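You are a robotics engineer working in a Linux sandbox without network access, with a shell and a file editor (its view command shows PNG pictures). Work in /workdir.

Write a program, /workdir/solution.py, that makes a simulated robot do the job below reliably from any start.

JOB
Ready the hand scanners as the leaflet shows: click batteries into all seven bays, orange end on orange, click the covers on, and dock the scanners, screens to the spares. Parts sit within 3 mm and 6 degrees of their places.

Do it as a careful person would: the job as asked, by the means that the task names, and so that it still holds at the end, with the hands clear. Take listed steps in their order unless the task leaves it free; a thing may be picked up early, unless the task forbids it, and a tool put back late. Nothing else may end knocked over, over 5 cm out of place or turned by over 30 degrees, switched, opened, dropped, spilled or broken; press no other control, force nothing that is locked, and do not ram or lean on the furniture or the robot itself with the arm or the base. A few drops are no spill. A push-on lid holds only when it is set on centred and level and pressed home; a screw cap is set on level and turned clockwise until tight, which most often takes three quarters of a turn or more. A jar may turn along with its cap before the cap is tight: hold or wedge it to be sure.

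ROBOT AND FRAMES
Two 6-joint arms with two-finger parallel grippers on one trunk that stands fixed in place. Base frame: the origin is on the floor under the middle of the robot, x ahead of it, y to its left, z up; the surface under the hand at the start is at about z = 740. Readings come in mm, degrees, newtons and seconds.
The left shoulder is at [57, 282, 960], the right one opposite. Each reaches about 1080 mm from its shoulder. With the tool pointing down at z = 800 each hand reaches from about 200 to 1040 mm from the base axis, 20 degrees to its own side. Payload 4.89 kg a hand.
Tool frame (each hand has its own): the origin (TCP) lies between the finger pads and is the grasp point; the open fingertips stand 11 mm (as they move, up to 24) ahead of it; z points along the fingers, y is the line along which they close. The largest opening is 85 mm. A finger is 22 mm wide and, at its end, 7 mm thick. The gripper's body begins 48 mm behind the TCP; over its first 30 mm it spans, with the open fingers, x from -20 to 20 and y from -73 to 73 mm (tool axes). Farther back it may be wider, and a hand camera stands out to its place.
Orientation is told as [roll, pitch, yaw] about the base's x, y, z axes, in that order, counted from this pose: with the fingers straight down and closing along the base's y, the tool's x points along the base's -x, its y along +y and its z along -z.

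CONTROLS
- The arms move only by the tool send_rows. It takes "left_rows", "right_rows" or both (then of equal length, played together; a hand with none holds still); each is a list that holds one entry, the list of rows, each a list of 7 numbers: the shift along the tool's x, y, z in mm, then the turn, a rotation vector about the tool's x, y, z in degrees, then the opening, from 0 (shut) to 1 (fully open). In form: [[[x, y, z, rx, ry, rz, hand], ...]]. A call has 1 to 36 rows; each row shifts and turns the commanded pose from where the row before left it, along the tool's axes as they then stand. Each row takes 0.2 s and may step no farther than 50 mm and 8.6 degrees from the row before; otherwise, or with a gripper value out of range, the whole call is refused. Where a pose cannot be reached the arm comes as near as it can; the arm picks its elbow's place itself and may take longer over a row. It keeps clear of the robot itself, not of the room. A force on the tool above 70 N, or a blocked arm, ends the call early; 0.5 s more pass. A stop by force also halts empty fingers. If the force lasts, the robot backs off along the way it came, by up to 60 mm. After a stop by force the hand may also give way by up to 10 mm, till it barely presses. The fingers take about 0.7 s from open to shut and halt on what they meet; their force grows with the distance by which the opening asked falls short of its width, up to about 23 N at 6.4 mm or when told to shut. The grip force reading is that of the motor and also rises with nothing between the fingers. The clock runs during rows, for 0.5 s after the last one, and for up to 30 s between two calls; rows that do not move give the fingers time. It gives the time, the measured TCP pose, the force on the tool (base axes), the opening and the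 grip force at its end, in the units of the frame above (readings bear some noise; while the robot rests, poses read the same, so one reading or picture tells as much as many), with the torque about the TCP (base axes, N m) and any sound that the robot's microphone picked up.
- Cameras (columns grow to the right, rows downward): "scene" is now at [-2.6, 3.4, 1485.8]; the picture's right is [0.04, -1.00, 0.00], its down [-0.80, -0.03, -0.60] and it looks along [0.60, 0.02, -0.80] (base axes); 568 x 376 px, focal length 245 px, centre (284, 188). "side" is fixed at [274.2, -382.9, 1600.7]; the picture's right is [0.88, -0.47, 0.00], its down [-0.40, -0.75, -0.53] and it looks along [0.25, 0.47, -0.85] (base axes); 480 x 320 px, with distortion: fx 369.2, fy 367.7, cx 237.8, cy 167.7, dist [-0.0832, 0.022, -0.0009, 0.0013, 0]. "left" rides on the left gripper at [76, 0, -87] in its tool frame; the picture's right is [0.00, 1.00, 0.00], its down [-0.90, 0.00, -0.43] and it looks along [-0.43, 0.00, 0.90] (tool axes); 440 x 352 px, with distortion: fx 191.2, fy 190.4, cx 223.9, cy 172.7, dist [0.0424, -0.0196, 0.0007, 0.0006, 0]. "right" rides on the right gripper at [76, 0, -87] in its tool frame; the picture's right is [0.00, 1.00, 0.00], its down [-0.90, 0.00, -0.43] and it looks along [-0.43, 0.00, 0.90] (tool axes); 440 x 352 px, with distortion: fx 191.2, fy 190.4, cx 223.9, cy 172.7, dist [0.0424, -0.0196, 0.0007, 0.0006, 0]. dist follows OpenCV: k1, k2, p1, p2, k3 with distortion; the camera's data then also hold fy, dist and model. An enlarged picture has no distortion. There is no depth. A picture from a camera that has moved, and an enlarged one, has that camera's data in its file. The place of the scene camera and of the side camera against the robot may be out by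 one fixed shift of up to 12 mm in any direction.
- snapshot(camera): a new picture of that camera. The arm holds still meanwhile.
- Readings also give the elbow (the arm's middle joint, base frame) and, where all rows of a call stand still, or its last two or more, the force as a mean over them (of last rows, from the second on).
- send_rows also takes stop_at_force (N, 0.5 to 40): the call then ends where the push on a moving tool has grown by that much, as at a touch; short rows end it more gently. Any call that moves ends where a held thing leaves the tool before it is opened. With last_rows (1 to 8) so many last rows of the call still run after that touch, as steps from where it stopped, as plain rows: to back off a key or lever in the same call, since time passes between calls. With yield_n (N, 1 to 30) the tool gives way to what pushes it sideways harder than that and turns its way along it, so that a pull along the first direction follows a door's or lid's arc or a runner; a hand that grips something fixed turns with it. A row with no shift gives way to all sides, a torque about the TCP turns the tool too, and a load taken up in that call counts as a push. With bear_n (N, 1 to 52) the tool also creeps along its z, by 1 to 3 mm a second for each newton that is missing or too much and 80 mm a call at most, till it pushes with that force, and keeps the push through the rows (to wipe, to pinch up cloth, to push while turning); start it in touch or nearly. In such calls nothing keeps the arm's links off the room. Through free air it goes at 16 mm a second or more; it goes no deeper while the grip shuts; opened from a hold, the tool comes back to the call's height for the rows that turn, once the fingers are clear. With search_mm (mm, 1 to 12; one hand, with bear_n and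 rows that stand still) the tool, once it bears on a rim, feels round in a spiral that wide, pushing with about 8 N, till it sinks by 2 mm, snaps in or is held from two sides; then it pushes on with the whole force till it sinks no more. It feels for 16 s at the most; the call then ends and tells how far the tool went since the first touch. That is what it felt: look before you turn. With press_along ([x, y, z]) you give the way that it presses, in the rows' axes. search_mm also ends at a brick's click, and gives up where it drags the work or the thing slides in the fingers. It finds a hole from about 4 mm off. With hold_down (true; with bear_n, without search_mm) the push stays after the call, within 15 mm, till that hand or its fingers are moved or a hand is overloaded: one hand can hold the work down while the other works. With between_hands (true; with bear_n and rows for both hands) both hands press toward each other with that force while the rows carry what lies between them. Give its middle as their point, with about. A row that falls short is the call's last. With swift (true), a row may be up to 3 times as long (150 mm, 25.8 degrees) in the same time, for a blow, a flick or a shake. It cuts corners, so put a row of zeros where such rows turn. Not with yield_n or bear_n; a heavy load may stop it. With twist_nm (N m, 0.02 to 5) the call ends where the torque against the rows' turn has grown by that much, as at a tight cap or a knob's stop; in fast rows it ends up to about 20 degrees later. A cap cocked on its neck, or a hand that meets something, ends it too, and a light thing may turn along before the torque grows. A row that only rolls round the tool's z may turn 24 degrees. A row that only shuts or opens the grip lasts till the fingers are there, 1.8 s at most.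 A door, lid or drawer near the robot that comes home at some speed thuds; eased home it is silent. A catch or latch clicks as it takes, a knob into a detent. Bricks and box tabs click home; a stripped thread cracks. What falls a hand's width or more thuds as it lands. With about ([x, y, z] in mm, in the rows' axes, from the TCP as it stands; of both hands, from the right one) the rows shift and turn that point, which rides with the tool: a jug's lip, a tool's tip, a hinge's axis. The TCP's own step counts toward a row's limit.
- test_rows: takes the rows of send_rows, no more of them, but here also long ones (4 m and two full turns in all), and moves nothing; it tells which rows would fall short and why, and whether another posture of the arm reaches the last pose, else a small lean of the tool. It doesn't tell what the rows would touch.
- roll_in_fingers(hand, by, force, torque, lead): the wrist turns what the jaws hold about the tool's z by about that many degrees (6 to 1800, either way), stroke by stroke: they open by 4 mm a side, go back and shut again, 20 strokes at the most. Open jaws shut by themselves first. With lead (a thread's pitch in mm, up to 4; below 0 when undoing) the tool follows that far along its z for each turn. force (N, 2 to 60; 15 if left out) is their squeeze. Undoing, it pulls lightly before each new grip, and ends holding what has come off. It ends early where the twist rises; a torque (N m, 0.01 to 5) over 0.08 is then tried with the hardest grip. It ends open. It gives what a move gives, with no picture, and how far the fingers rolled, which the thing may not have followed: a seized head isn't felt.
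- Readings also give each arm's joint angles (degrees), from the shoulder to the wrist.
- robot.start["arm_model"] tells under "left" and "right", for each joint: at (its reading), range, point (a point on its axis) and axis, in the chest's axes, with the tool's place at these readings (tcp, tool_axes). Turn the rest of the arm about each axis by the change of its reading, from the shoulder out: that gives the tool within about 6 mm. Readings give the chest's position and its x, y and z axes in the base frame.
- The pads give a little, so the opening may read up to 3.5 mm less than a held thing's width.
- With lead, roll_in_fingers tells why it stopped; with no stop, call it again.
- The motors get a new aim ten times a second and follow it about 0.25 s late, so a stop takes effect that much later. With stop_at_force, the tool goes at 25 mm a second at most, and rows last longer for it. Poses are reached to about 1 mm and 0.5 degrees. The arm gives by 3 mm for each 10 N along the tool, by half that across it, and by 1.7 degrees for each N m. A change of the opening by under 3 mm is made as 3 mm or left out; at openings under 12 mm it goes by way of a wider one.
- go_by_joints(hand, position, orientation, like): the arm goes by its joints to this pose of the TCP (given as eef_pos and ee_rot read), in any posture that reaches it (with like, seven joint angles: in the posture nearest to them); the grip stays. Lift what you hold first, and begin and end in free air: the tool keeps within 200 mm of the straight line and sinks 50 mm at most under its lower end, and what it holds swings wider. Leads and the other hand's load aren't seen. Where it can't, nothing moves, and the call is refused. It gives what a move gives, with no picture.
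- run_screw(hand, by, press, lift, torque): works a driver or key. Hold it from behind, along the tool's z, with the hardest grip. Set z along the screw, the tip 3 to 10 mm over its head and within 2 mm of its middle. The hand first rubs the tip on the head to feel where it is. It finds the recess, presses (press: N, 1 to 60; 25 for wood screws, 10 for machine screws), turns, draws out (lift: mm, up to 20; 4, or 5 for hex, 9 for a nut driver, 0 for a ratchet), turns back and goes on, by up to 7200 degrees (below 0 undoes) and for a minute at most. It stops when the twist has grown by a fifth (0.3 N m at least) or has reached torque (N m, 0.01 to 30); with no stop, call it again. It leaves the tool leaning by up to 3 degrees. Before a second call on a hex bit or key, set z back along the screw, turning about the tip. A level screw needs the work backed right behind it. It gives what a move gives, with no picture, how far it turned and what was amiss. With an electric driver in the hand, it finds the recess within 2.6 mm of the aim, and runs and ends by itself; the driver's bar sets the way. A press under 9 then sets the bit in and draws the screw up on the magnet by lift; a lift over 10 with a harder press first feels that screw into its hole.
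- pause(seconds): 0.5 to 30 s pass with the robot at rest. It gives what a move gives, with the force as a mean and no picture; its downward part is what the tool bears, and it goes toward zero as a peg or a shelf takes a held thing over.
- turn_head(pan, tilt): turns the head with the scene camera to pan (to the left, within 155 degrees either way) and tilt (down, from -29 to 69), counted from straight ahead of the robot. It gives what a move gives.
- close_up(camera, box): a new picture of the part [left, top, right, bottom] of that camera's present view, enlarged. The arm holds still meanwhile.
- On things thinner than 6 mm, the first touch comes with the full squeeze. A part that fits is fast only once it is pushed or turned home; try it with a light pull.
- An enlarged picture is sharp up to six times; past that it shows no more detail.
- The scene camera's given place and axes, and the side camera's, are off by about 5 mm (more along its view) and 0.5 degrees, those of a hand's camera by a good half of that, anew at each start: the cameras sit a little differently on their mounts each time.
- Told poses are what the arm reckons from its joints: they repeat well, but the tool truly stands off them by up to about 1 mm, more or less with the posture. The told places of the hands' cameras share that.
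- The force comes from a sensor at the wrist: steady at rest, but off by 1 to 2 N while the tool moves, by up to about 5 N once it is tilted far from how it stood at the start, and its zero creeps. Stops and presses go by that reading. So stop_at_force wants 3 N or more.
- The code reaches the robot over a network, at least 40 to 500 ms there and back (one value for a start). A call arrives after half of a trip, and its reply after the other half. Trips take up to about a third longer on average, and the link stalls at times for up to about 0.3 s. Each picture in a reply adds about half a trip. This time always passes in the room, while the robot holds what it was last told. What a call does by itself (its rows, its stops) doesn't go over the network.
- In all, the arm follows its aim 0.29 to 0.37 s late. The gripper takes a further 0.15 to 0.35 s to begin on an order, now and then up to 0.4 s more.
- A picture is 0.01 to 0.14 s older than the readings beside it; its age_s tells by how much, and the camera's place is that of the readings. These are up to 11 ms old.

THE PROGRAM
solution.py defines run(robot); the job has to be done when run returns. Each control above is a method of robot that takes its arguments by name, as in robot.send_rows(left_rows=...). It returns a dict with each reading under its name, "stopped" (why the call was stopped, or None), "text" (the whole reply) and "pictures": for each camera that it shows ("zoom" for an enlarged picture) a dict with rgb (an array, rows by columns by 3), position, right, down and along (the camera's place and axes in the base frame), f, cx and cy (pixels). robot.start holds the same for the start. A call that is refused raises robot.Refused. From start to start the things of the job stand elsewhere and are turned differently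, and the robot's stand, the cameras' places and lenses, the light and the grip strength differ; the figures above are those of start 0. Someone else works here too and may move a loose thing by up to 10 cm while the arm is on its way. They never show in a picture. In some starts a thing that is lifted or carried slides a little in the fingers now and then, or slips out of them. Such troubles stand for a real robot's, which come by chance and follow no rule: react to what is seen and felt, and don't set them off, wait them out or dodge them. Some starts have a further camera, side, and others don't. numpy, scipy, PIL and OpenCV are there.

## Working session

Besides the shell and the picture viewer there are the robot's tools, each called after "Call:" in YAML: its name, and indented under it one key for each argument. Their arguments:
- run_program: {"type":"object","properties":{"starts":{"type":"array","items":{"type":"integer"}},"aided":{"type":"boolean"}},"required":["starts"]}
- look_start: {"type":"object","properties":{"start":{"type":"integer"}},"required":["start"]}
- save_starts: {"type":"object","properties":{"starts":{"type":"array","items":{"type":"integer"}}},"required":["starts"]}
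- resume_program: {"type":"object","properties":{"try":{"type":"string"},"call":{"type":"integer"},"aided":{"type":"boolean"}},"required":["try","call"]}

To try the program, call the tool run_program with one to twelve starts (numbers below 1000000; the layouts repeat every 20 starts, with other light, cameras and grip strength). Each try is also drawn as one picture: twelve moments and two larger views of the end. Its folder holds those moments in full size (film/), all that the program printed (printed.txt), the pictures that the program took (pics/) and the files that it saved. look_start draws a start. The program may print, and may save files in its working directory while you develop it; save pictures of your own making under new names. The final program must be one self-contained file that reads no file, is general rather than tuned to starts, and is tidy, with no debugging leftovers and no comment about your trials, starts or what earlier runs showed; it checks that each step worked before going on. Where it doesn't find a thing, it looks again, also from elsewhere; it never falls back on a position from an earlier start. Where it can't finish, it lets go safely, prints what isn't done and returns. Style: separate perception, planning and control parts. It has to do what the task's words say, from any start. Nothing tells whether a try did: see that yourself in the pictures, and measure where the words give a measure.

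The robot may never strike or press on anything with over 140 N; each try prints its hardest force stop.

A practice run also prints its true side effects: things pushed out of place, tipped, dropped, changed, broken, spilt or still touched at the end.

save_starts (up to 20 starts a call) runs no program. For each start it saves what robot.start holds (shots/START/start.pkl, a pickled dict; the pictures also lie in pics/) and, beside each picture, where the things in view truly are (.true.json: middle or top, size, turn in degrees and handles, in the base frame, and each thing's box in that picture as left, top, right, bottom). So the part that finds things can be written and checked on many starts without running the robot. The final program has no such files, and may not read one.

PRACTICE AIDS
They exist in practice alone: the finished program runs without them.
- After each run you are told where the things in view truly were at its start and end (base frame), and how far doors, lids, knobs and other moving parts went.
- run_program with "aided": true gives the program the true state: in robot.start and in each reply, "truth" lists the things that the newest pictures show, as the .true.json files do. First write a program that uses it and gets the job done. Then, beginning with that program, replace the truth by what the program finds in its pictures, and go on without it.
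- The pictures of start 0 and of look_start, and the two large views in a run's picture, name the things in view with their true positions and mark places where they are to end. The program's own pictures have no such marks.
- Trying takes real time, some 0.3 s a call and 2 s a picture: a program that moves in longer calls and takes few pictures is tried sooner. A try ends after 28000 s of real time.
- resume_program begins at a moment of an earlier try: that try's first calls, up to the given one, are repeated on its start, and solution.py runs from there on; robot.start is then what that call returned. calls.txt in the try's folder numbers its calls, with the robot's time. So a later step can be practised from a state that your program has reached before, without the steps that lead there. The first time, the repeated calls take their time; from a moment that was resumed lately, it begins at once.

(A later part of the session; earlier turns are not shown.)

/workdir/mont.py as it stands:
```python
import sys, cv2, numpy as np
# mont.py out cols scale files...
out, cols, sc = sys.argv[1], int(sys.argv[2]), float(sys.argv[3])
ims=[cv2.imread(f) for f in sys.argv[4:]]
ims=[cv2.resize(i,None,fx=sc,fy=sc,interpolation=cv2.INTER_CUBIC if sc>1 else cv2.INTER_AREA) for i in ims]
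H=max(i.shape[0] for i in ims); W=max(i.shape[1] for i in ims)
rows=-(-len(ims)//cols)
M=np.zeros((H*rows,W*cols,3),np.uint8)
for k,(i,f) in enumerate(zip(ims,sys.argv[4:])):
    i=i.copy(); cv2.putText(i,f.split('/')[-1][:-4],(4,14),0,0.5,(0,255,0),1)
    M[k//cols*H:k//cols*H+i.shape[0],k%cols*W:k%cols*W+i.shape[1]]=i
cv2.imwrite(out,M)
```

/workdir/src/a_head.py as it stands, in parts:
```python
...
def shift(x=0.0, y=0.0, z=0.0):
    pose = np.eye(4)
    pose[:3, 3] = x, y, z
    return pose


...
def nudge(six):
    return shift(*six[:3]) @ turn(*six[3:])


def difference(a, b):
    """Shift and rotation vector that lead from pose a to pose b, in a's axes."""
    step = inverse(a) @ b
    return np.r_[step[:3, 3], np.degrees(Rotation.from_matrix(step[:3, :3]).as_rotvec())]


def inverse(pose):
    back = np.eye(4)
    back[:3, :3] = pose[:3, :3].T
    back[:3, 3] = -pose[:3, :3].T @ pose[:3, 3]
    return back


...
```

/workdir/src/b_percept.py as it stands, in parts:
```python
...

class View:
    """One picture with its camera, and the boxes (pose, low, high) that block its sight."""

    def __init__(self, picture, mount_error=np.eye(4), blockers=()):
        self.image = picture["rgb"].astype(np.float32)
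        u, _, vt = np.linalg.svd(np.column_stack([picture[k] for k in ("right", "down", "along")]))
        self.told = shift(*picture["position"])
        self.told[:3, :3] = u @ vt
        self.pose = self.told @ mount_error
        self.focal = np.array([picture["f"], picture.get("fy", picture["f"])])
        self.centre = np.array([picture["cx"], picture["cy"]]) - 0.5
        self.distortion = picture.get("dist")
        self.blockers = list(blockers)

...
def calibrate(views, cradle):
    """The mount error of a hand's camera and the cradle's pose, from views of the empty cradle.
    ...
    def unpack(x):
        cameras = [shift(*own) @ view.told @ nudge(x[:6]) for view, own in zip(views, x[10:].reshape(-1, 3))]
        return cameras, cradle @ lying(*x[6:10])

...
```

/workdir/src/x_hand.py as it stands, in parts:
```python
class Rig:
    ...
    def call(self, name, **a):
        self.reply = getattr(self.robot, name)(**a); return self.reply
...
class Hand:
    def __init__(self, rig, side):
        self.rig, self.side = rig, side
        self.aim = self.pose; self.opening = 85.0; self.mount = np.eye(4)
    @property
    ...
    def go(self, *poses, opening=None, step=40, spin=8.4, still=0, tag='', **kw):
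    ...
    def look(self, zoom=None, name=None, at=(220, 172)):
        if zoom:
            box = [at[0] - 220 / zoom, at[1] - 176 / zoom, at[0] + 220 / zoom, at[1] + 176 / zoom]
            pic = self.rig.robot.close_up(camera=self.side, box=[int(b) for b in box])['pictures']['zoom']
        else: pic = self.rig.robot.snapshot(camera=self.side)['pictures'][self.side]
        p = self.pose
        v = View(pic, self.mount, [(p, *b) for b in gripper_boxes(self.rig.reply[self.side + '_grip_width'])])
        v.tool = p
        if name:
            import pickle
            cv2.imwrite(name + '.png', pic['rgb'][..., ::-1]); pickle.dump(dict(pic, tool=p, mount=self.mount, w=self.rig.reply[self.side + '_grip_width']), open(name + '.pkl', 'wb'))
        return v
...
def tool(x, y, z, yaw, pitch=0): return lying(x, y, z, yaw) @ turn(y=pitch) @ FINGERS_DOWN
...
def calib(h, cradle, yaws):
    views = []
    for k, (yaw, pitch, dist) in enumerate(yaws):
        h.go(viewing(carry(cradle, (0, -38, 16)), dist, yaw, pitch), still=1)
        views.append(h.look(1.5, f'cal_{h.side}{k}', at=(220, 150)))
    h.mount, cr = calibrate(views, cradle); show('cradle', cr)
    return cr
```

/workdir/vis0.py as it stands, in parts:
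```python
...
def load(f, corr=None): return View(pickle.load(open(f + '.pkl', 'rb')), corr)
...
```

```bash
cd /workdir; cut -c1-260 runs/004_start0/printed.txt | sed -e 's/right t//' | head -150
```

```text
 left t 2.0 [499.6, 479.7, 1020.6] [-0.2, -0.1, 0.0] err [0.4, -0.3, -0.6, 0.2, -0.1, 0.0] F [-0.7, -0.4, 0.0] T [0.07, -0.1, -0.01] w 85.2 0.1 []
  5.2 [578.0, 108.7, 876.8] [-0.1, 0.1, 0.0] err [0.19, 1.05, -0.11, 0.1, 0.1, -0.0] F [0.7, 0.1, 0.2] T [-0.01, 0.08, -0.01] w 85.2 0.1 []
   new keys {"right joints allow a turn about the tool's z of": [140.0, -210.0]}
  8.8 [608.7, 129.3, 847.2] [0.0, 20.1, 70.0] err [-0.37, 0.26, 0.05, -0.0, 0.1, -0.0] F [0.0, -1.2, 0.1] T [0.18, 0.0, -0.03] w 85.2 0.1 []
  14.0 [609.0, 87.1, 847.7] [-0.1, 20.1, -70.2] err [0.68, 0.4, -0.1, 0.03, 0.1, 0.19] F [0.5, -0.5, -0.9] T [0.13, 0.09, 0.02] w 85.2 0.0 []
  17.5 [646.9, 107.9, 839.0] [0.1, 34.6, -0.1] err [0.08, 0.25, -0.66, -0.16, -0.4, 0.08] F [-0.7, -2.7, -0.1] T [0.37, -0.07, -0.23] w 85.2 0.2 []
calib [ 1.25 -1.01 -5.19  0.39  0.3  -0.15 -1.04  0.76  0.07 -0.4  -0.12 -0.1
  0.04  0.04  0.   -0.15  0.03 -0.03  0.    0.05  0.13  0.08] [np.float64(0.19), np.float64(0.16), np.float64(0.18), np.float64(0.15)]
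    cradle [639.83, 105.99, 740.07] [0.0, 0.0, -94.4] 
  20.4 [600.5, 0.9, 880.0] [0.1, 0.0, -0.1] err [-0.5, 0.9, 0.0, -0.1, -0.0, 0.1] F [-0.3, 0.4, 0.0] T [-0.05, -0.03, -0.01] w 85.2 0.1 []
  23.4 [664.3, -226.6, 828.8] [-0.1, 0.2, 25.9] err [0.33, 0.86, -0.25, 0.1, 0.2, 0.1] F [-0.1, 0.1, 0.4] T [-0.02, -0.04, 0.01] w 50.4 0.1 []
    pick [646.93, -235.4, 739.91] [-0.0, 0.0, -63.47] (1.0, 58)
down  26.1 [647.0, -235.2, 768.5] [-0.1, 0.2, 26.4] err [-0.16, 0.15, -0.05, 0.1, 0.2, 0.13] F [-0.3, 0.3, 0.9] T [-0.02, -0.02, 0.01] w 49.9 0.0 []
shut  28.1 [647.0, -235.2, 768.7] [-0.1, 0.2, 26.4] err [-0.16, 0.15, -0.25, 0.1, 0.2, 0.13] F [-0.4, 0.6, 0.9] T [-0.06, -0.01, 0.01] w 36.0 22.6 []
   new keys {'left_mean force': [-0.25, -0.27, -0.25], 'right_mean force': [-0.26, 0.61, 0.95]}
    held by pick [0.06, -0.1, 28.8] [-179.8, -0.1, -90.13] 
lift  30.0 [647.0, -235.2, 814.0] [-0.1, 0.2, 26.4] err [-0.16, 0.15, -0.55, 0.1, 0.2, 0.13] F [-0.3, 0.6, -1.0] T [-0.07, -0.04, -0.03] w 36.0 22.3 []
    held seen [-0.21, 0.67, 29.33] [-179.85, -0.25, -90.28] (1.0, 56)
  33.6 [632.3, 11.1, 829.3] [-0.3, 0.3, -4.8] err [0.19, 0.75, 0.43, 0.2, 0.1, 0.27] F [0.4, -0.1, 0.2] T [0.03, 0.06, 0.01] w 36.0 22.9 []
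    held seen [0.32, 0.81, 29.14] [-179.69, -0.18, -90.33] (1.0, 55)
    host free [639.77, 105.87, 739.72] [-0.26, 0.11, -94.44] (1.0, 87)
    host [639.83, 105.83, 739.77] [-0.01, 0.0, -94.46] (1.0, 87)
  36.2 [594.6, 13.0, 790.5] [-0.3, 0.3, -4.8] err [0.16, 0.66, 0.41, 0.13, -0.01, 0.01] F [0.5, -0.2, -0.3] T [0.04, 0.07, 0.01] w 36.0 23.1 []
  settle  37.6 [594.7, 13.0, 790.5] [-0.3, 0.3, -4.8] err [0.23, 1.32, 0.82, 0.25, -0.02, 0.03] F [0.3, -0.2, -0.3] T [0.03, 0.04, 0.01] w 36.0 22.3 []
     now [0.06, 0.67, 0.41, 0.13, -0.01, 0.01]
  settle  39.0 [594.9, 11.6, 791.5] [0.2, 0.4, -4.8] err [-0.02, 0.61, 0.22, -0.12, 0.07, 0.04] F [0.1, 0.3, -1.1] T [-0.03, 0.02, 0.0] w 36.0 22.7 []
     now [-0.25, -0.72, -0.59, -0.37, 0.09, 0.01]
  settle  40.4 [594.6, 12.9, 790.4] [-0.3, 0.3, -4.8] err [0.14, 1.17, 0.73, 0.01, 0.05, 0.06] F [-0.1, 0.2, -0.9] T [-0.02, -0.01, 0.0] w 36.0 22.4 []
     now [0.15, 0.56, 0.51, 0.13, -0.01, 0.01]
  push  41.6 [594.5, 12.9, 790.4] [-0.3, 0.3, -4.8] err [0.24, 1.16, -0.27, 0.01, 0.05, 0.06] F [0.1, -0.1, -0.9] T [0.03, 0.01, 0.0] w 36.0 22.7 []
       z over seat 5.49
  push  42.8 [594.6, 12.6, 789.1] [-0.3, 0.3, -4.8] err [0.11, 0.87, 0.03, 0.01, 0.05, 0.06] F [0.0, 0.3, -0.6] T [-0.03, 0.0, 0.0] w 36.0 22.9 []
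       z over seat 4.19
  push  44.0 [594.7, 12.6, 788.0] [-0.3, 0.3, -4.8] err [0.01, 0.88, 0.13, 0.01, 0.05, 0.06] F [0.1, -0.1, -0.2] T [0.03, 0.02, -0.01] w 36.0 22.7 []
       z over seat 3.09
  push  45.2 [594.8, 12.6, 786.7] [-0.3, 0.3, -4.8] err [-0.09, 0.89, 0.43, 0.01, 0.05, 0.06] F [0.2, 0.2, -0.6] T [-0.07, 0.0, 0.0] w 36.0 22.8 []
       z over seat 1.79
  push  46.4 [594.7, 12.6, 785.9] [-0.3, 0.3, -4.8] err [0.01, 0.88, 0.23, 0.01, 0.05, 0.06] F [-0.2, -0.3, 1.0] T [0.03, -0.04, 0.0] w 36.0 22.9 []
       z over seat 0.99
  push  47.6 [594.7, 12.6, 785.8] [-0.3, 0.3, -4.8] err [0.02, 0.87, -0.67, 0.01, 0.05, 0.06] F [-0.2, -0.4, 3.0] T [0.03, -0.01, 0.0] w 36.0 23.3 []
       z over seat 0.89
  push  48.8 [594.7, 12.6, 785.8] [-0.3, 0.3, -4.8] err [0.02, 0.87, -1.67, 0.01, 0.05, 0.06] F [-0.6, -0.7, 5.1] T [0.01, 0.02, 0.0] w 36.0 23.1 []
       z over seat 0.89
  push  50.0 [594.8, 12.6, 785.8] [-0.3, 0.3, -4.7] err [-0.07, 0.87, -2.67, 0.01, 0.05, -0.04] F [-1.1, -1.2, 7.5] T [0.02, 0.04, 0.01] w 36.0 22.7 []
       z over seat 0.89
  push  51.2 [595.0, 12.6, 785.7] [-0.3, 0.3, -4.7] err [-0.27, 0.88, -3.57, 0.01, 0.05, -0.04] F [-1.7, -1.3, 9.7] T [-0.02, 0.04, 0.02] w 36.0 22.9 []
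       z over seat 0.79
  push  52.4 [595.1, 12.6, 785.7] [-0.3, 0.3, -4.7] err [-0.37, 0.89, -4.57, 0.01, 0.05, -0.04] F [-2.3, -1.9, 11.8] T [-0.01, 0.05, 0.01] w 36.0 23.0 []
       z over seat 0.79
  push  53.5 [595.2, 12.6, 785.6] [-0.3, 0.3, -4.7] err [-0.46, 0.89, -5.48, 0.01, 0.05, -0.04] F [-2.7, -2.3, 14.1] T [-0.01, 0.1, 0.01] w 36.0 22.5 []
       z over seat 0.69
  push  54.8 [595.3, 12.7, 785.8] [-0.3, 0.3, -4.7] err [-0.55, 0.99, -6.68, 0.01, 0.05, -0.04] F [-3.5, -2.7, 16.4] T [-0.02, 0.08, 0.01] w 36.0 22.8 []
       z over seat 0.89
  push  56.0 [594.7, 12.2, 784.7] [-0.3, 0.2, -4.7] err [0.01, 0.44, -6.57, 0.01, -0.05, -0.04] F [-6.3, -4.7, 18.2] T [-0.01, 0.05, 0.02] w 36.0 22.8 ['heard: snap']
   new keys {'heard': 'snap'}
       z over seat -0.21
  push  57.1 [594.7, 12.2, 784.7] [-0.3, 0.2, -4.7] err [0.01, 0.44, -7.57, 0.01, -0.05, -0.04] F [-4.5, -2.9, 18.3] T [-0.08, 0.1, 0.02] w 36.0 23.3 []
       z over seat -0.21
  push  58.4 [594.7, 12.2, 784.7] [-0.3, 0.2, -4.7] err [0.02, 0.43, -8.57, 0.01, -0.05, -0.04] F [-4.8, -3.4, 20.4] T [-0.07, 0.15, 0.01] w 36.0 22.4 []
       z over seat -0.21
  push  59.6 [594.7, 12.2, 784.7] [-0.3, 0.2, -4.7] err [0.02, 0.43, -9.57, 0.01, -0.05, -0.04] F [-5.5, -3.8, 22.6] T [-0.08, 0.13, 0.03] w 36.0 22.4 []
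       z over seat -0.21
  push  60.8 [594.7, 12.2, 784.7] [-0.3, 0.2, -4.7] err [0.03, 0.42, -10.57, 0.01, -0.05, -0.04] F [-5.8, -3.8, 24.7] T [-0.14, 0.19, 0.02] w 36.0 23.0 []
       z over seat -0.21
  push  61.9 [594.9, 12.3, 783.9] [-0.4, 0.1, -4.7] err [-0.16, 0.54, -10.77, 0.11, -0.15, -0.04] F [-5.7, -4.0, 25.9] T [-0.15, 0.19, 0.01] w 36.0 22.8 []
       z over seat -1.01
  push  63.1 [595.1, 12.1, 783.2] [-0.4, 0.1, -4.7] err [-0.38, 0.35, -11.07, 0.11, -0.15, -0.04] F [-5.7, -4.2, 25.9] T [-0.13, 0.19, 0.01] w 36.0 22.7 []
       z over seat -1.71
  push  64.3 [595.3, 12.2, 782.7] [-0.3, 0.1, -4.7] err [-0.57, 0.47, -11.57, 0.01, -0.15, -0.04] F [-6.2, -3.9, 26.0] T [-0.17, 0.15, 0.02] w 36.0 22.5 []
       z over seat -2.21
    held seen [0.75, 1.32, 27.14] [-179.68, -0.52, -90.31] (1.0, 54)
    in seat [-0.37, 0.28, -0.21] [0.22, 0.22, 0.06] 
  66.1 [595.3, 12.2, 782.7] [-0.4, 0.1, -4.7] err [-0.61, -0.08, 2.21, 0.23, -0.21, -0.08] F [0.6, -2.0, -3.2] T [-0.07, -0.11, 0.03] w 36.0 22.3 []
open  67.9 [595.2, 13.1, 784.6] [-0.4, 0.1, -4.7] err [-0.43, 0.81, 0.3, 0.23, -0.21, -0.08] F [0.2, -0.1, -0.4] T [0.03, 0.01, -0.01] w 48.0 0.1 []
  69.9 [595.0, 12.9, 829.5] [-0.4, 0.1, -4.7] err [-0.24, 0.59, 0.41, 0.23, -0.21, -0.08] F [0.5, 0.3, -1.0] T [-0.03, 0.07, -0.03] w 48.0 0.0 []
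    in seat [-0.35, -0.13, 0.31] [0.33, 0.25, 0.04] (1.0, 58)
  74.1 [424.9, -228.8, 828.0] [0.0, 0.1, -88.1] err [1.21, -0.76, 0.55, -0.0, 0.1, 0.1] F [0.0, 0.3, 0.0] T [-0.05, 0.01, 0.0] w 51.1 0.0 []
    pick [425.13, -209.1, 739.92] [-0.0, -0.0, -178.32] (1.0, 58)
down  76.9 [424.7, -208.0, 767.9] [-0.1, 0.0, -88.6] err [1.12, -0.39, 0.57, 0.1, 0.0, 0.28] F [0.4, 0.2, 0.2] T [-0.03, 0.06, 0.01] w 51.1 0.0 []
shut  78.9 [424.5, -207.9, 767.7] [-0.1, 0.0, -88.6] err [1.22, -0.59, 0.77, 0.1, 0.0, 0.28] F [0.2, 0.2, 0.6] T [0.01, 0.04, 0.01] w 36.0 23.1 []
    held by pick [-1.22, 0.64, 27.78] [-180.0, -0.1, -90.28] 
lift  80.7 [424.9, -207.8, 812.8] [-0.1, 0.0, -88.6] err [1.31, -0.19, 0.67, 0.1, 0.0, 0.28] F [-0.2, 0.3, -1.6] T [-0.03, -0.03, -0.02] w 36.0 22.6 []
    held seen [-1.42, 0.34, 28.24] [-179.9, -0.04, -90.04] (1.0, 57)
  85.0 [479.5, 126.0, 830.5] [-0.1, -0.3, 1.7] err [0.24, 1.67, 0.77, 0.0, -0.3, 0.02] F [0.4, -0.4, -0.5] T [0.07, 0.08, 0.0] w 36.0 23.2 []
    held seen [-2.71, 0.93, 28.16] [-179.71, -0.15, -90.03] (1.0, 52)
    host free [448.24, 125.09, 740.65] [-0.09, -0.01, -88.34] (0.9152542372881356, 54)
    host [448.25, 125.08, 740.6] [-0.0, -0.0, -88.29] (0.8813559322033898, 52)
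  87.6 [441.1, 125.8, 792.1] [-0.1, 0.2, 1.7] err [-0.44, 1.8, 1.17, -0.05, -0.09, -0.02] F [0.7, 0.2, -0.1] T [-0.03, 0.11, 0.01] w 36.0 22.7 []
  settle  89.0 [440.3, 123.5, 793.5] [-0.1, 0.2, 1.7] err [-0.01, 1.31, 0.95, -0.1, -0.19, -0.04] F [0.6, 0.4, -0.3] T [-0.06, 0.1, -0.01] w 36.0 22.6 []
     now [0.43, -0.48, -0.22, -0.05, -0.09, -0.02]
  settle  90.4 [440.2, 123.6, 793.4] [-0.1, 0.2, 1.7] err [0.52, 0.94, 0.83, -0.14, -0.28, -0.06] F [0.6, 0.3, -0.5] T [-0.05, 0.1, -0.01] w 36.0 23.0 []
     now [0.53, -0.38, -0.12, -0.05, -0.09, -0.02]
  settle  91.8 [441.1, 124.6, 793.0] [-0.1, 0.2, 1.7] err [0.11, 1.53, 1.09, -0.19, -0.38, -0.08] F [-0.1, 0.1, -1.9] T [-0.01, -0.01, -0.02] w 36.0 23.1 []
     now [-0.4, 0.6, 0.27, -0.05, -0.09, -0.02]
  push  93.0 [441.2, 124.4, 792.1] [-0.1, 0.2, 1.7] err [0.02, 1.33, 0.99, -0.19, -0.38, -0.08] F [-0.1, 0.3, -0.9] T [-0.03, -0.01, -0.01] w 36.0 22.6 []
       z over seat 4.82
  push  94.2 [441.0, 124.6, 790.7] [-0.1, 0.2, 1.7] err [0.21, 1.54, 1.39, -0.19, -0.38, -0.08] F [0.3, 0.0, -0.7] T [0.01, 0.06, 0.0] w 36.0 23.3 []
       z over seat 3.42
  push  95.4 [441.1, 124.6, 789.7] [-0.1, 0.2, 1.7] err [0.11, 1.54, 1.39, -0.19, -0.38, -0.08] F [-0.2, -0.5, -0.3] T [0.08, -0.02, 0.0] w 36.0 22.7 []
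       z over seat 2.42
  push  96.6 [441.1, 124.5, 789.7] [-0.1, 0.2, 1.7] err [0.12, 1.43, 0.39, -0.19, -0.38, -0.08] F [-0.1, -0.5, -0.2] T [0.08, -0.02, 0.0] w 36.0 22.8 []
       z over seat 2.42
  push  97.8 [441.0, 124.5, 788.3] [-0.1, 0.2, 1.7] err [0.22, 1.44, 0.79, -0.19, -0.38, -0.08] F [0.1, -0.3, -0.3] T [0.06, 0.02, -0.01] w 36.0 23.2 []
       z over seat 1.02
  push  99.0 [441.1, 124.5, 787.4] [-0.1, 0.2, 1.7] err [0.12, 1.43, 0.69, -0.19, -0.38, -0.08] F [0.3, 0.0, -0.6] T [0.01, 0.05, -0.01] w 36.0 22.9 []
       z over seat 0.12
  push  100.2 [441.1, 124.6, 787.0] [-0.1, 0.2, 1.7] err [0.12, 1.53, 0.09, -0.19, -0.38, -0.08] F [0.6, 0.3, 1.5] T [-0.03, 0.08, -0.01] w 36.0 22.6 []
       z over seat -0.28
  push  101.4 [441.1, 124.6, 786.9] [-0.1, 0.2, 1.7] err [0.13, 1.53, -0.81, -0.19, -0.38, -0.08] F [0.3, 0.1, 2.6] T [-0.03, 0.07, -0.01] w 36.0 23.1 []
       z over seat -0.38
  push  102.6 [441.2, 124.7, 786.9] [-0.1, 0.2, 1.7] err [0.04, 1.62, -1.81, -0.19, -0.38, -0.08] F [-0.1, -0.4, 4.8] T [-0.02, 0.06, -0.01] w 36.0 22.9 []
       z over seat -0.38
  push  103.8 [441.3, 124.9, 786.9] [-0.1, 0.1, 1.7] err [-0.06, 1.81, -2.81, -0.19, -0.48, -0.08] F [-0.5, -0.7, 7.1] T [-0.06, 0.06, -0.01] w 36.0 22.8 []
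       z over seat -0.38
  push  105.0 [441.3, 124.9, 786.8] [0.0, 0.1, 1.7] err [-0.05, 1.8, -3.71, -0.29, -0.48, -0.08] F [-0.5, 1.0, 9.2] T [0.0, 0.08, 0.0] w 36.0 22.8 []
       z over seat -0.48
  push  106.2 [441.4, 125.0, 786.8] [-0.1, 0.1, 1.6] err [-0.14, 1.9, -4.71, -0.19, -0.47, 0.02] F [-1.7, -1.7, 11.6] T [-0.08, 0.08, -0.05] w 36.0 22.8 []
       z over seat -0.48
  push  107.4 [441.4, 125.1, 786.7] [-0.3, 0.3, 1.7] err [-0.14, 1.99, -5.61, 0.01, -0.28, -0.08] F [-1.6, 0.0, 13.0] T [0.05, 0.09, -0.01] w 36.0 23.5 []
       z over seat -0.58
  push  108.6 [441.4, 125.1, 786.7] [-0.2, 0.2, 1.7] err [-0.13, 1.99, -6.61, -0.09, -0.38, -0.08] F [-0.2, -0.5, 14.9] T [0.01, 0.05, -0.01] w 36.0 22.7 []
       z over seat -0.58
  push  109.8 [441.1, 125.0, 785.5] [-0.2, 0.1, 1.7] err [0.17, 1.9, -6.41, -0.09, -0.48, -0.08] F [-1.7, -1.6, 15.2] T [0.09, -0.05, -0.01] w 36.0 22.7 ['heard: snap']
       z over seat -1.78
  push  111.0 [441.1, 125.0, 785.5] [-0.3, 0.2, 1.6] err [0.18, 1.89, -7.41, 0.01, -0.37, 0.02] F [-4.2, -4.4, 18.2] T [0.01, -0.05, -0.02] w 36.0 22.7 []
       z over seat -1.78
  push  112.1 [441.2, 125.0, 785.5] [-0.2, 0.2, 1.6] err [0.09, 1.88, -8.41, -0.09, -0.37, 0.02] F [-4.6, -2.1, 20.2] T [-0.01, -0.01, -0.03] w 36.0 22.9 []
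       z over seat -1.78
  push  113.3 [441.2, 125.1, 785.5] [-0.2, 0.2, 1.6] err [0.1, 1.98, -9.41, -0.09, -0.37, 0.02] F [-4.7, -2.6, 22.2] T [-0.01, 0.03, -0.03] w 36.0 22.6 []
       z over seat -1.78
  push  114.5 [441.3, 125.1, 785.4] [-0.3, 0.3, 1.6] err [0.01, 1.97, -10.31, 0.01, -0.27, 0.02] F [-5.1, -2.9, 24.3] T [-0.06, 0.06, -0.03] w 36.0 22.9 []
       z over seat -1.88
  push  115.7 [441.4, 125.1, 785.0] [-0.3, 0.3, 1.6] err [-0.08, 1.97, -10.91, 0.01, -0.27, 0.02] F [-5.1, -3.0, 25.6] T [-0.11, 0.1, -0.03] w 36.0 23.3 []
       z over seat -2.28
    held seen [-2.9, 1.11, 27.43] [-179.39, -0.53, -90.25] (0.9019607843137255, 46)
    in seat [-1.19, 0.9, -1.56] [0.31, 0.23, 0.14] 
  117.5 [440.3, 125.0, 785.1] [-0.3, 0.3, 1.6] err [0.38, 1.02, 2.17, 0.15, 0.01, 0.08] F [0.6, 0.1, -2.1] T [-0.01, 0.09, -0.02] w 36.0 22.8 []
open  119.3 [440.5, 125.0, 786.3] [-0.3, 0.3, 1.6] err [0.18, 1.01, 0.97, 0.15, 0.01, 0.08] F [0.2, 0.5, -0.7] T [-0.06, 0.05, 0.0] w 48.0 0.0 []
  121.2 [440.2, 125.3, 830.9] [-0.3, 0.3, 1.6] err [0.47, 1.32, 1.37, 0.15, 0.01, 0.08] F [0.2, 0.8, -0.7] T [-0.1, 0.03, -0.04] w 48.0 0.0 []
    in seat [-1.31, -0.3, -1.04] [0.12, -0.06, 0.11] (0.9137931034482759, 53)
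  124.9 [407.5, 25.4, 823.9] [0.0, 0.0, 53.7] err [-0.84, 0.92, 1.11, 0.0, 0.0, 0.3] F [-0.2, -0.2, 0.0] T [0.03, -0.01, 0.01] w 58.0 0.1 []
    pick [395.97, 8.99, 739.83] [0.0, 0.0, 144.03] (1.0, 48)
down  127.7 [395.6, 10.4, 764.3] [0.0, 0.0, 53.7] err [-0.92, 1.13, 0.54, -0.0, -0.0, 0.33] F [-0.5, 0.5, 0.1] T [-0.05, -0.07, -0.01] w 58.0 0.0 []
shut  130.2 [395.7, 10.5, 764.0] [0.0, 0.0, 54.0] err [-1.06, 1.11, 0.84, -0.0, -0.0, 0.03] F [-0.1, 0.5, -0.1] T [-0.06, -0.02, -0.01] w 44.4 22.9 []
    held by pick [1.06, -1.11, 24.17] [-180.0, -0.0, 89.97] 
lift  132.1 [395.6, 10.5, 809.2] [0.0, 0.0, 54.0] err [-1.0, 1.19, 0.64, -0.0, -0.0, 0.03] F [0.2, 0.3, -1.3] T [-0.04, 0.03, -0.01] w 44.4 22.7 []
    held seen [1.39, 0.5, 24.09] [179.76, 2.21, 89.95] (0.8666666666666667, 26)
  137.5 [403.6, 124.4, 830.5] [0.2, 0.0, -178.6] err [-0.59, -1.75, 1.28, -0.2, 0.0, 0.29] F [0.4, 0.3, 0.2] T [-0.05, 0.06, 0.01] w 44.4 22.9 []
    held seen [3.14, -0.93, 24.14] [179.55, 0.3, 89.81] (0.7857142857142857, 33)
    host free [448.1, 126.2, 740.02] [-0.01, -0.0, -88.57] (1.0, 12)
```

```bash
cd /workdir; d=runs/004_start0; python3 mont.py tmp/a.png 4 1 $d/b1b.png $d/b1c.png $d/b1d.png $d/b1e.png $d/b2b.png $d/b2c.png $d/b2d.png $d/b2e.png $d/c1b.png $d/c1c.png $d/c1d.png $d/c1e.png; cut -c1-200 runs/004_start0/printed.txt | sed -e 's/right t//' | sed -n '151,185p' | grep -v 'z over'; python3 -c "
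import pickle,numpy as np
exec(open('src/a_head.py').read()+open('src/b_percept.py').read())
for n in 'b1a b1b b1c b1d b2b b2c b2d c1b c1c c1d'.split():
    p=pickle.load(open('runs/004_start0/'+n+'.pkl','rb')); v=View(p); print(n,np.round(difference(p['tool'],v.told),2))
"
```

```text
    host [448.1, 126.21, 740.03] [-0.0, -0.0, -88.57] (1.0, 12)
  140.1 [439.5, 126.5, 797.8] [-0.3, 0.6, -178.6] err [-0.27, -1.54, 1.35, 0.0, 0.15, -0.16] F [-0.2, -0.1, 0.0] T [0.02, -0.04, 0.0] w 44.4 23.5 []
  settle  141.5 [439.8, 125.6, 799.0] [-0.3, 0.6, -179.1] err [-0.26, -2.18, 1.5, 0.0, 0.3, 0.18] F [0.3, -0.1, -0.1] T [0.02, 0.04, -0.01] w 44.4 22.4 []
     now [0.02, -0.64, 0.15, -0.0, 0.15, 0.34]
  settle  142.9 [439.8, 124.7, 799.9] [-0.3, 0.1, -178.6] err [-0.24, -1.93, 0.74, 0.0, -0.06, 0.02] F [0.1, 0.1, -0.5] T [-0.01, 0.02, -0.02] w 44.4 22.7 []
     now [0.01, 0.25, -0.76, 0.0, -0.35, -0.16]
  settle  144.3 [439.7, 124.8, 799.0] [-0.3, 0.6, -178.6] err [-0.35, -1.77, 0.88, 0.0, 0.09, -0.14] F [0.4, 0.2, -0.1] T [-0.02, 0.06, -0.02] w 44.4 22.7 []
     now [-0.1, 0.16, 0.14, 0.0, 0.15, -0.16]
  push  145.5 [439.7, 124.8, 797.7] [-0.3, 0.6, -178.6] err [-0.35, -1.77, 1.18, 0.0, 0.09, -0.14] F [0.3, 0.3, -0.1] T [-0.03, 0.04, -0.02] w 44.4 23.2 []
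  push  146.7 [439.6, 124.7, 796.9] [-0.3, 0.6, -178.6] err [-0.46, -1.67, 0.98, 0.0, 0.09, -0.14] F [0.0, 0.4, -0.6] T [-0.05, 0.0, -0.02] w 44.4 22.9 []
  push  147.9 [439.6, 124.7, 795.8] [-0.3, 0.6, -178.6] err [-0.46, -1.67, 1.08, 0.0, 0.09, -0.14] F [-0.3, 0.8, -0.4] T [-0.11, -0.03, -0.01] w 44.4 23.2 []
  push  149.1 [439.7, 124.7, 794.9] [-0.3, 0.6, -178.6] err [-0.36, -1.67, 0.98, 0.0, 0.09, -0.14] F [-0.1, 0.4, -0.5] T [-0.05, -0.02, -0.01] w 44.4 22.9 []
  push  150.3 [439.6, 124.5, 793.5] [-0.3, 0.6, -178.6] err [-0.46, -1.47, 1.37, 0.0, 0.09, -0.14] F [-0.2, -0.3, 0.0] T [0.04, -0.03, 0.0] w 44.4 23.2 []
  push  151.5 [439.4, 124.7, 792.7] [-0.3, 0.6, -178.6] err [-0.66, -1.68, 1.17, 0.0, 0.09, -0.14] F [-0.6, -0.1, 0.0] T [0.01, -0.08, 0.0] w 44.4 23.4 []
  push  152.7 [439.6, 124.7, 791.4] [-0.3, 0.6, -178.6] err [-0.46, -1.67, 1.48, 0.0, 0.09, -0.14] F [-0.4, 0.6, -0.1] T [-0.06, -0.05, 0.01] w 44.4 22.8 []
  push  153.9 [439.5, 124.7, 790.6] [-0.3, 0.6, -178.6] err [-0.56, -1.68, 1.27, 0.0, 0.09, -0.14] F [0.0, 0.2, 0.1] T [-0.02, 0.0, 0.01] w 44.4 23.3 []
  push  155.1 [439.6, 124.4, 789.4] [-0.3, 0.6, -178.6] err [-0.47, -1.37, 1.47, 0.0, 0.09, -0.14] F [-0.3, 0.7, -0.5] T [-0.1, -0.04, 0.01] w 44.4 22.9 []
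  push  156.3 [440.3, 124.4, 788.3] [-0.3, 0.6, -178.6] err [0.23, -1.36, 1.58, 0.0, 0.09, -0.14] F [-0.3, 0.2, 0.2] T [-0.03, -0.02, 0.01] w 44.4 22.9 []
  push  157.5 [440.1, 124.9, 787.5] [-0.3, 0.6, -178.6] err [0.05, -1.86, 1.38, 0.0, 0.09, -0.14] F [0.5, 0.5, 0.4] T [-0.07, 0.07, 0.0] w 44.4 23.2 []
  push  158.7 [440.1, 124.9, 787.1] [-0.3, 0.5, -178.6] err [0.05, -1.86, 0.78, 0.0, -0.01, -0.14] F [0.5, 0.7, 2.1] T [-0.13, 0.11, 0.0] w 44.4 22.8 []
  push  159.8 [440.1, 124.9, 787.1] [-0.3, 0.5, -178.6] err [0.06, -1.87, -0.22, 0.0, -0.01, -0.14] F [0.6, 0.7, 3.3] T [-0.12, 0.13, 0.0] w 44.4 22.7 []
  push  161.0 [440.1, 125.0, 787.0] [-0.3, 0.5, -178.6] err [0.07, -1.97, -1.12, 0.0, -0.01, -0.14] F [0.4, 0.4, 5.5] T [-0.13, 0.14, 0.0] w 44.4 22.7 []
b1a [ 75.27   0.45 -86.94 -20.06 -20.    88.24]
b1b [ 75.39   0.62 -87.04 -20.05 -20.    88.25]
b1c [ 75.82   0.74 -87.21 -20.   -19.94  88.23]
b1d [ 75.85   1.35 -87.28 -19.96 -19.96  88.28]
b2b [ 77.41   0.34 -87.1  -20.01 -19.99  88.23]
b2c [ 76.05   0.92 -87.1  -20.   -19.97  88.26]
b2d [ 75.85   0.95 -87.31 -20.02 -19.94  88.22]
c1b [ 75.12   0.3  -87.3  -19.99 -20.    88.27]
c1c [ 76.75  -0.92 -87.5  -19.93 -19.94  88.23]
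c1d [ 76.96  -0.95 -87.13 -20.07 -19.97  88.25]
```

View /workdir/tmp/a.png

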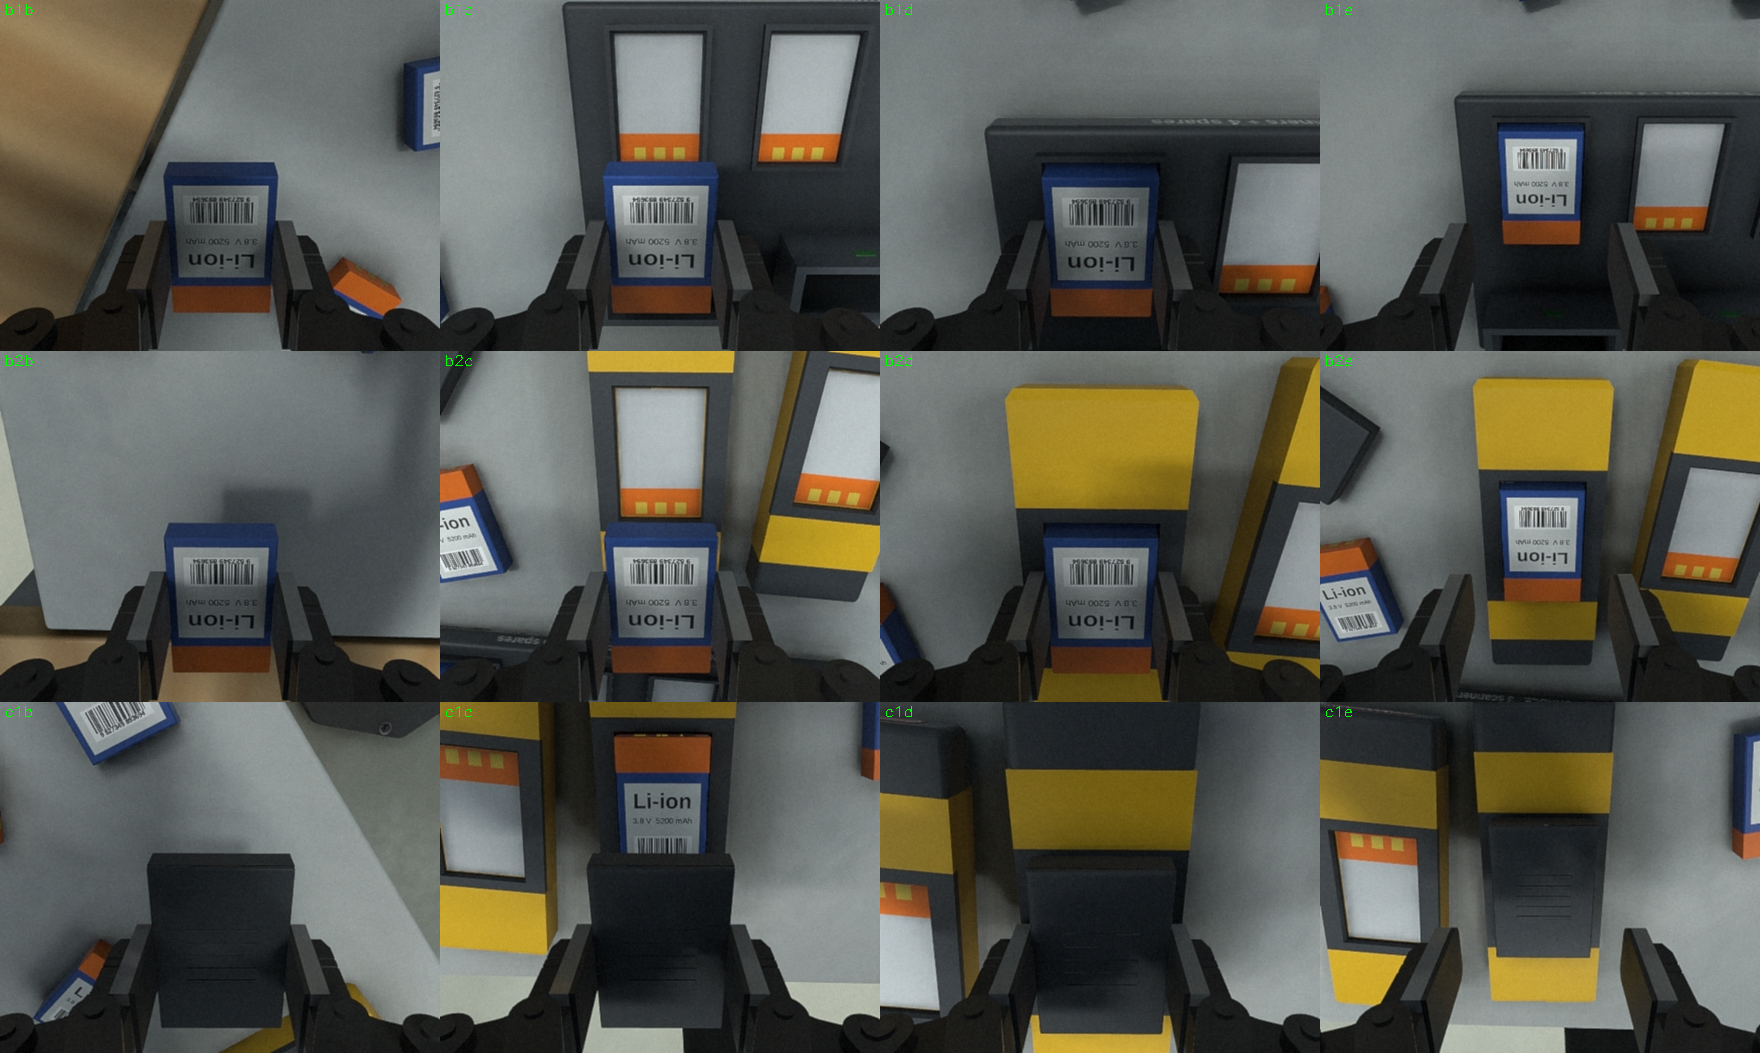

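```bash
cd /workdir/src; python3 - <<'EOF'
s=open('b_percept.py').read()
s=s.replace('''    def __init__(self, picture, mount_error=np.eye(4), blockers=()):
        self.image = picture["rgb"].astype(np.float32)
        u, _, vt = np.linalg.svd(np.column_stack([picture[k] for k in ("right", "down", "along")]))
        self.told = shift(*picture["position"])
        self.told[:3, :3] = u @ vt
        self.pose = self.told @ mount_error
''','''    def __init__(self, picture, pose=None, blockers=()):
        self.image = picture["rgb"].astype(np.float32)
        self.pose = told_pose(picture) if pose is None else pose
''')
s=s.replace('''class View:''','''def told_pose(picture):
    u, _, vt = np.linalg.svd(np.column_stack([picture[k] for k in ("right", "down", "along")]))
    pose = shift(*picture["position"])
    pose[:3, :3] = u @ vt
    return pose


class View:''')
s=s.replace('view.told @','view.pose @')
open('b_percept.py','w').write(s)
s=open('x_hand.py').read()
s=s.replace("self.mount = np.eye(4)","self.mount = inverse(self.pose) @ told_pose(rig.reply['pictures'][side])")
s=s.replace('''            pic = self.rig.robot.close_up(camera=self.side, box=[int(b) for b in box])['pictures']['zoom']
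        else: pic = self.rig.robot.snapshot(camera=self.side)['pictures'][self.side]
''','''            r = self.rig.robot.close_up(camera=self.side, box=[int(b) for b in box]); pic = r['pictures']['zoom']
        else: r = self.rig.robot.snapshot(camera=self.side); pic = r['pictures'][self.side]
        if self.side + '_eef_pos' in r: self.rig.reply = r
        else: print('no readings', list(r))
''')
s=s.replace("View(pic, self.mount,","View(pic, p @ self.mount,").replace("h.mount, cr = calibrate(views, cradle);","fix, cr = calibrate(views, cradle); h.mount = h.mount @ fix; print('mount', np.round(difference(np.eye(4), h.mount), 2));")
open('x_hand.py','w').write(s)
EOF
cat > e2.py <<'EOF'
def run(robot):
    rig = Rig(robot); L, R = rig.hands['left'], rig.hands['right']
    L.go(tool(500, 480, 1020, 0))
    def raw(rows, **kw):
        r = rig.call('send_rows', right_rows=[[[*map(float, x), 1.] for x in rows]], **kw)
        for x in rows: R.aim = R.aim @ nudge(x)
        print('  ', np.round(np.sum(rows, 0), 2).tolist(), len(rows), 'err', np.round(difference(R.aim, R.pose), 2).tolist(), r['right_joint angles'])
    Z = [0] * 6
    R.go(tool(600, 20, 900, 0))
    print('still'); raw([Z]); raw([Z] * 5); rig.call('pause', seconds=3); raw([Z])
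    print('y steps 0.3')
    for k in range(6): raw([[0, .3, 0, 0, 0, 0]])
    print('x steps 0.3')
    for k in range(6): raw([[.3, 0, 0, 0, 0, 0]])
    print('down 3 with y steps')
    for k in range(6): raw([[0, .3 * (-1) ** (k // 3), 3, 0, 0, 0]])
    print('down 10 in 4 rows')
    for k in range(4): raw([[0, .1 * (-1) ** (k // 2), 2.5, 0, 0, 0]] * 4)
    print('loops')
    for k in range(6): raw([[0, 0, -8, 0, 0, 0], [0, .3, 8, 0, 0, 0]])
    print('diagonal loops')
    for k in range(6): raw([[-3, -3, -5, 0, 0, -1], Z, [0, 0, 0, 0, 0, 1], [3, 3.3, 5, 0, 0, 0]])
    print('yaw steps')
    for k in range(6): raw([[0, 0, 0, 0, 0, .2]])
    print('yaw steps with down')
    for k in range(6): raw([[0, 0, 3 * (-1) ** k, 0, 0, -.2]])
    print('slow')
    for k in range(3): raw([[0, 0, 5, 0, 0, 0]], stop_at_force=5)
    print('bear')
    for k in range(2):
        raw([Z], bear_n=3); print(rig.reply['text'].split('\n')[-3:]); R.aim = R.pose; raw([[0, 0, -20, 0, 0, 0]])
    R.go(tool(600, -60, 1000, 90), opening=50)
    L.go(tool(600, 190, 1020, 0)); L.go(tool(600, 130, 1010, -90, -64.55))
    L.look(1.5, 'fingers'); print(R.pose)
EOF
cat a_head.py b_percept.py x_hand.py e2.py > ../solution.py
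```

```text
(no output)
```

Call:
run_program:
  starts: [0]

```text
start 0: the program ran to its end; ended at 95 s after 63 calls; force stops 0; side effects: none; picture: runs/005_start0/film.png
truly, at the start (base frame, mm): charging cradle middle [639.0, 105.0, 762.0], turned -94.0 degrees; hand scanner middle [455.0, 322.0, 751.0], turned 59.0 degrees; hand scanner middle [439.0, 205.0, 751.0], turned -94.0 degrees; hand scanner middle [447.0, 124.0, 751.0], turned -88.0 degrees; scanner battery middle [647.0, -236.0, 746.0], turned -64.0 degrees; scanner battery middle [379.0, -88.0, 746.0], turned 169.0 degrees; scanner battery middle [561.0, -159.0, 746.0], turned 38.0 degrees; scanner battery middle [688.0, -144.0, 746.0], turned 84.0 degrees; scanner battery middle [485.0, 21.0, 746.0], turned 102.0 degrees; scanner battery middle [469.0, -96.0, 746.0], turned 47.0 degrees; scanner battery middle [425.0, -210.0, 746.0], turned -178.0 degrees; battery cover middle [586.0, 400.0, 746.0], turned -87.0 degrees; battery cover middle [795.0, 296.0, 746.0], turned -41.0 degrees; battery cover middle [396.0, 8.0, 746.0], turned 144.0 degrees; red end stop middle [585.0, 480.0, 771.0], turned 0.0 degrees; bearing block middle [517.0, 460.0, 751.0], turned -90.0 degrees
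truly, at the end (base frame, mm): charging cradle middle [639.0, 105.0, 762.0], turned -94.0 degrees; hand scanner middle [455.0, 322.0, 751.0], turned 59.0 degrees; hand scanner middle [439.0, 205.0, 751.0], turned -94.0 degrees; hand scanner middle [447.0, 124.0, 751.0], turned -88.0 degrees; scanner battery middle [647.0, -236.0, 746.0], turned -64.0 degrees; scanner battery middle [379.0, -88.0, 746.0], turned 169.0 degrees; scanner battery middle [561.0, -159.0, 746.0], turned 38.0 degrees; scanner battery middle [688.0, -144.0, 746.0], turned 84.0 degrees; scanner battery middle [485.0, 21.0, 746.0], turned 102.0 degrees; scanner battery middle [469.0, -96.0, 746.0], turned 47.0 degrees; scanner battery middle [425.0, -210.0, 746.0], turned -178.0 degrees; battery cover middle [586.0, 400.0, 746.0], turned -87.0 degrees; battery cover middle [795.0, 296.0, 746.0], turned -41.0 degrees; battery cover middle [396.0, 8.0, 746.0], turned 144.0 degrees; scanner leaflet middle [897.0, -30.0, 873.0], turned -85.0 degrees; track thumb nut middle [659.0, 460.0, 756.0], turned -90.0 degrees
err [-0.19, 0.6, -0.4, -0.1, 0.1, 0.1] [28.5, 37.5, 0.0, 85.9, 123.4, 89.9, 29.6]
   [0.0, 0.0, -3.0, 0.0, 0.0, -0.2] 1 err [0.01, 0.7, -0.6, -0.1, 0.1, 0.3] [28.5, 37.2, 0.0, 85.8, 123.0, 89.9, 29.6]
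   [0.0, 0.0, 3.0, 0.0, 0.0, -0.2] 1 err [0.21, 0.7, -0.5, -0.1, 0.1, 0.0] [28.5, 37.5, 0.0, 85.9, 123.4, 89.9, 29.1]
   [0.0, 0.0, -3.0, 0.0, 0.0, -0.2] 1 err [0.0, 0.6, -0.7, -0.1, 0.1, 0.2] [28.5, 37.2, 0.0, 85.8, 123.0, 89.9, 29.1]
   [0.0, 0.0, 3.0, 0.0, 0.0, -0.2] 1 err [-0.1, 0.7, -0.4, -0.1, 0.1, -0.2] [28.5, 37.5, 0.0, 85.9, 123.4, 89.9, 28.6]
   [0.0, 0.0, -3.0, 0.0, 0.0, -0.2] 1 err [0.2, 0.7, -0.6, -0.1, 0.1, 0.1] [28.5, 37.2, 0.0, 85.8, 123.0, 89.9, 28.6]
slow
   [0, 0, 5, 0, 0, 0] 1 err [0.2, 0.6, -0.1, -0.1, 0.1, 0.1] [28.5, 37.7, 0.0, 86.0, 123.6, 89.9, 28.6]
   [0, 0, 5, 0, 0, 0] 1 err [-0.1, 0.7, -0.1, -0.1, 0.1, 0.1] [28.5, 38.0, 0.0, 86.2, 124.2, 89.9, 28.6]
   [0, 0, 5, 0, 0, 0] 1 err [-0.1, 0.9, 0.0, -0.1, 0.1, 0.1] [28.5, 38.4, 0.0, 86.4, 124.8, 89.9, 28.6]
bear
   [0, 0, 0, 0, 0, 0] 1 err [-0.3, 0.5, 1.0, -0.1, 0.1, 0.1] [28.5, 38.5, 0.0, 86.4, 124.9, 89.9, 28.6]
['chest position: [0.1, 0.1, 960.0]', 'chest axes: [[1.0, 0.0, 0.0], [0.0, 1.0, 0.0], [0.0, 0.0, 1.0]]', 'head pan, tilt: [2.3, 53.0]']
   [0, 0, -20, 0, 0, 0] 1 err [0.63, 0.23, 0.2, 0.0, 0.0, 0.0] [28.5, 37.0, 0.0, 85.7, 122.7, 89.9, 28.6]
   [0, 0, 0, 0, 0, 0] 1 err [0.53, 0.13, 1.9, 0.0, 0.0, 0.0] [28.5, 37.1, 0.0, 85.7, 122.9, 89.9, 28.6]
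['chest position: [0.1, 0.1, 960.0]', 'chest axes: [[1.0, 0.0, 0.0], [0.0, 1.0, 0.0], [0.0, 0.0, 1.0]]', 'head pan, tilt: [2.3, 53.0]']
   [0, 0, -20, 0, 0, 0] 1 err [-0.17, 0.03, 0.2, 0.0, 0.0, 0.0] [28.5, 35.7, 0.0, 84.8, 120.5, 89.9, 28.6]
 right t 86.6 [600.1, -60.6, 1001.0] [-0.1, 0.3, 90.2] err [0.6, -0.1, -1.0, 0.1, 0.3, -0.2] F [0.1, 0.5, -0.5] T [-0.07, 0.01, -0.01] w 50.4 0.0 []
 left t 90.1 [599.7, 190.8, 1020.3] [0.0, 0.0, 0.0] err [0.3, 0.8, -0.3, 0.0, 0.0, 0.0] F [-0.1, -0.1, -0.5] T [0.02, 0.0, 0.0] w 85.2 0.0 []
 left t 94.6 [599.3, 130.5, 1010.3] [-0.4, -64.4, -89.4] err [-0.06, -0.7, -0.58, -0.14, 0.15, -0.26] F [-2.6, -0.9, 0.4] T [0.09, -0.19, 0.3] w 85.2 0.1 []
no readings ['stopped', 'text', '1.51 times; it has an f, cx and cy of its own', 'pictures']
[[ 1.74530444e-03 -9.99996938e-01  1.75446417e-03  6.00100000e+02]
 [-9.99984769e-01 -1.75446417e-03 -5.23290171e-03 -6.02000000e+01]
 [ 5.23596383e-03 -1.74530444e-03 -9.99984769e-01  1.00090000e+03]
 [ 0.00000000e+00  0.00000000e+00  0.00000000e+00  1.00000000e+00]]
```

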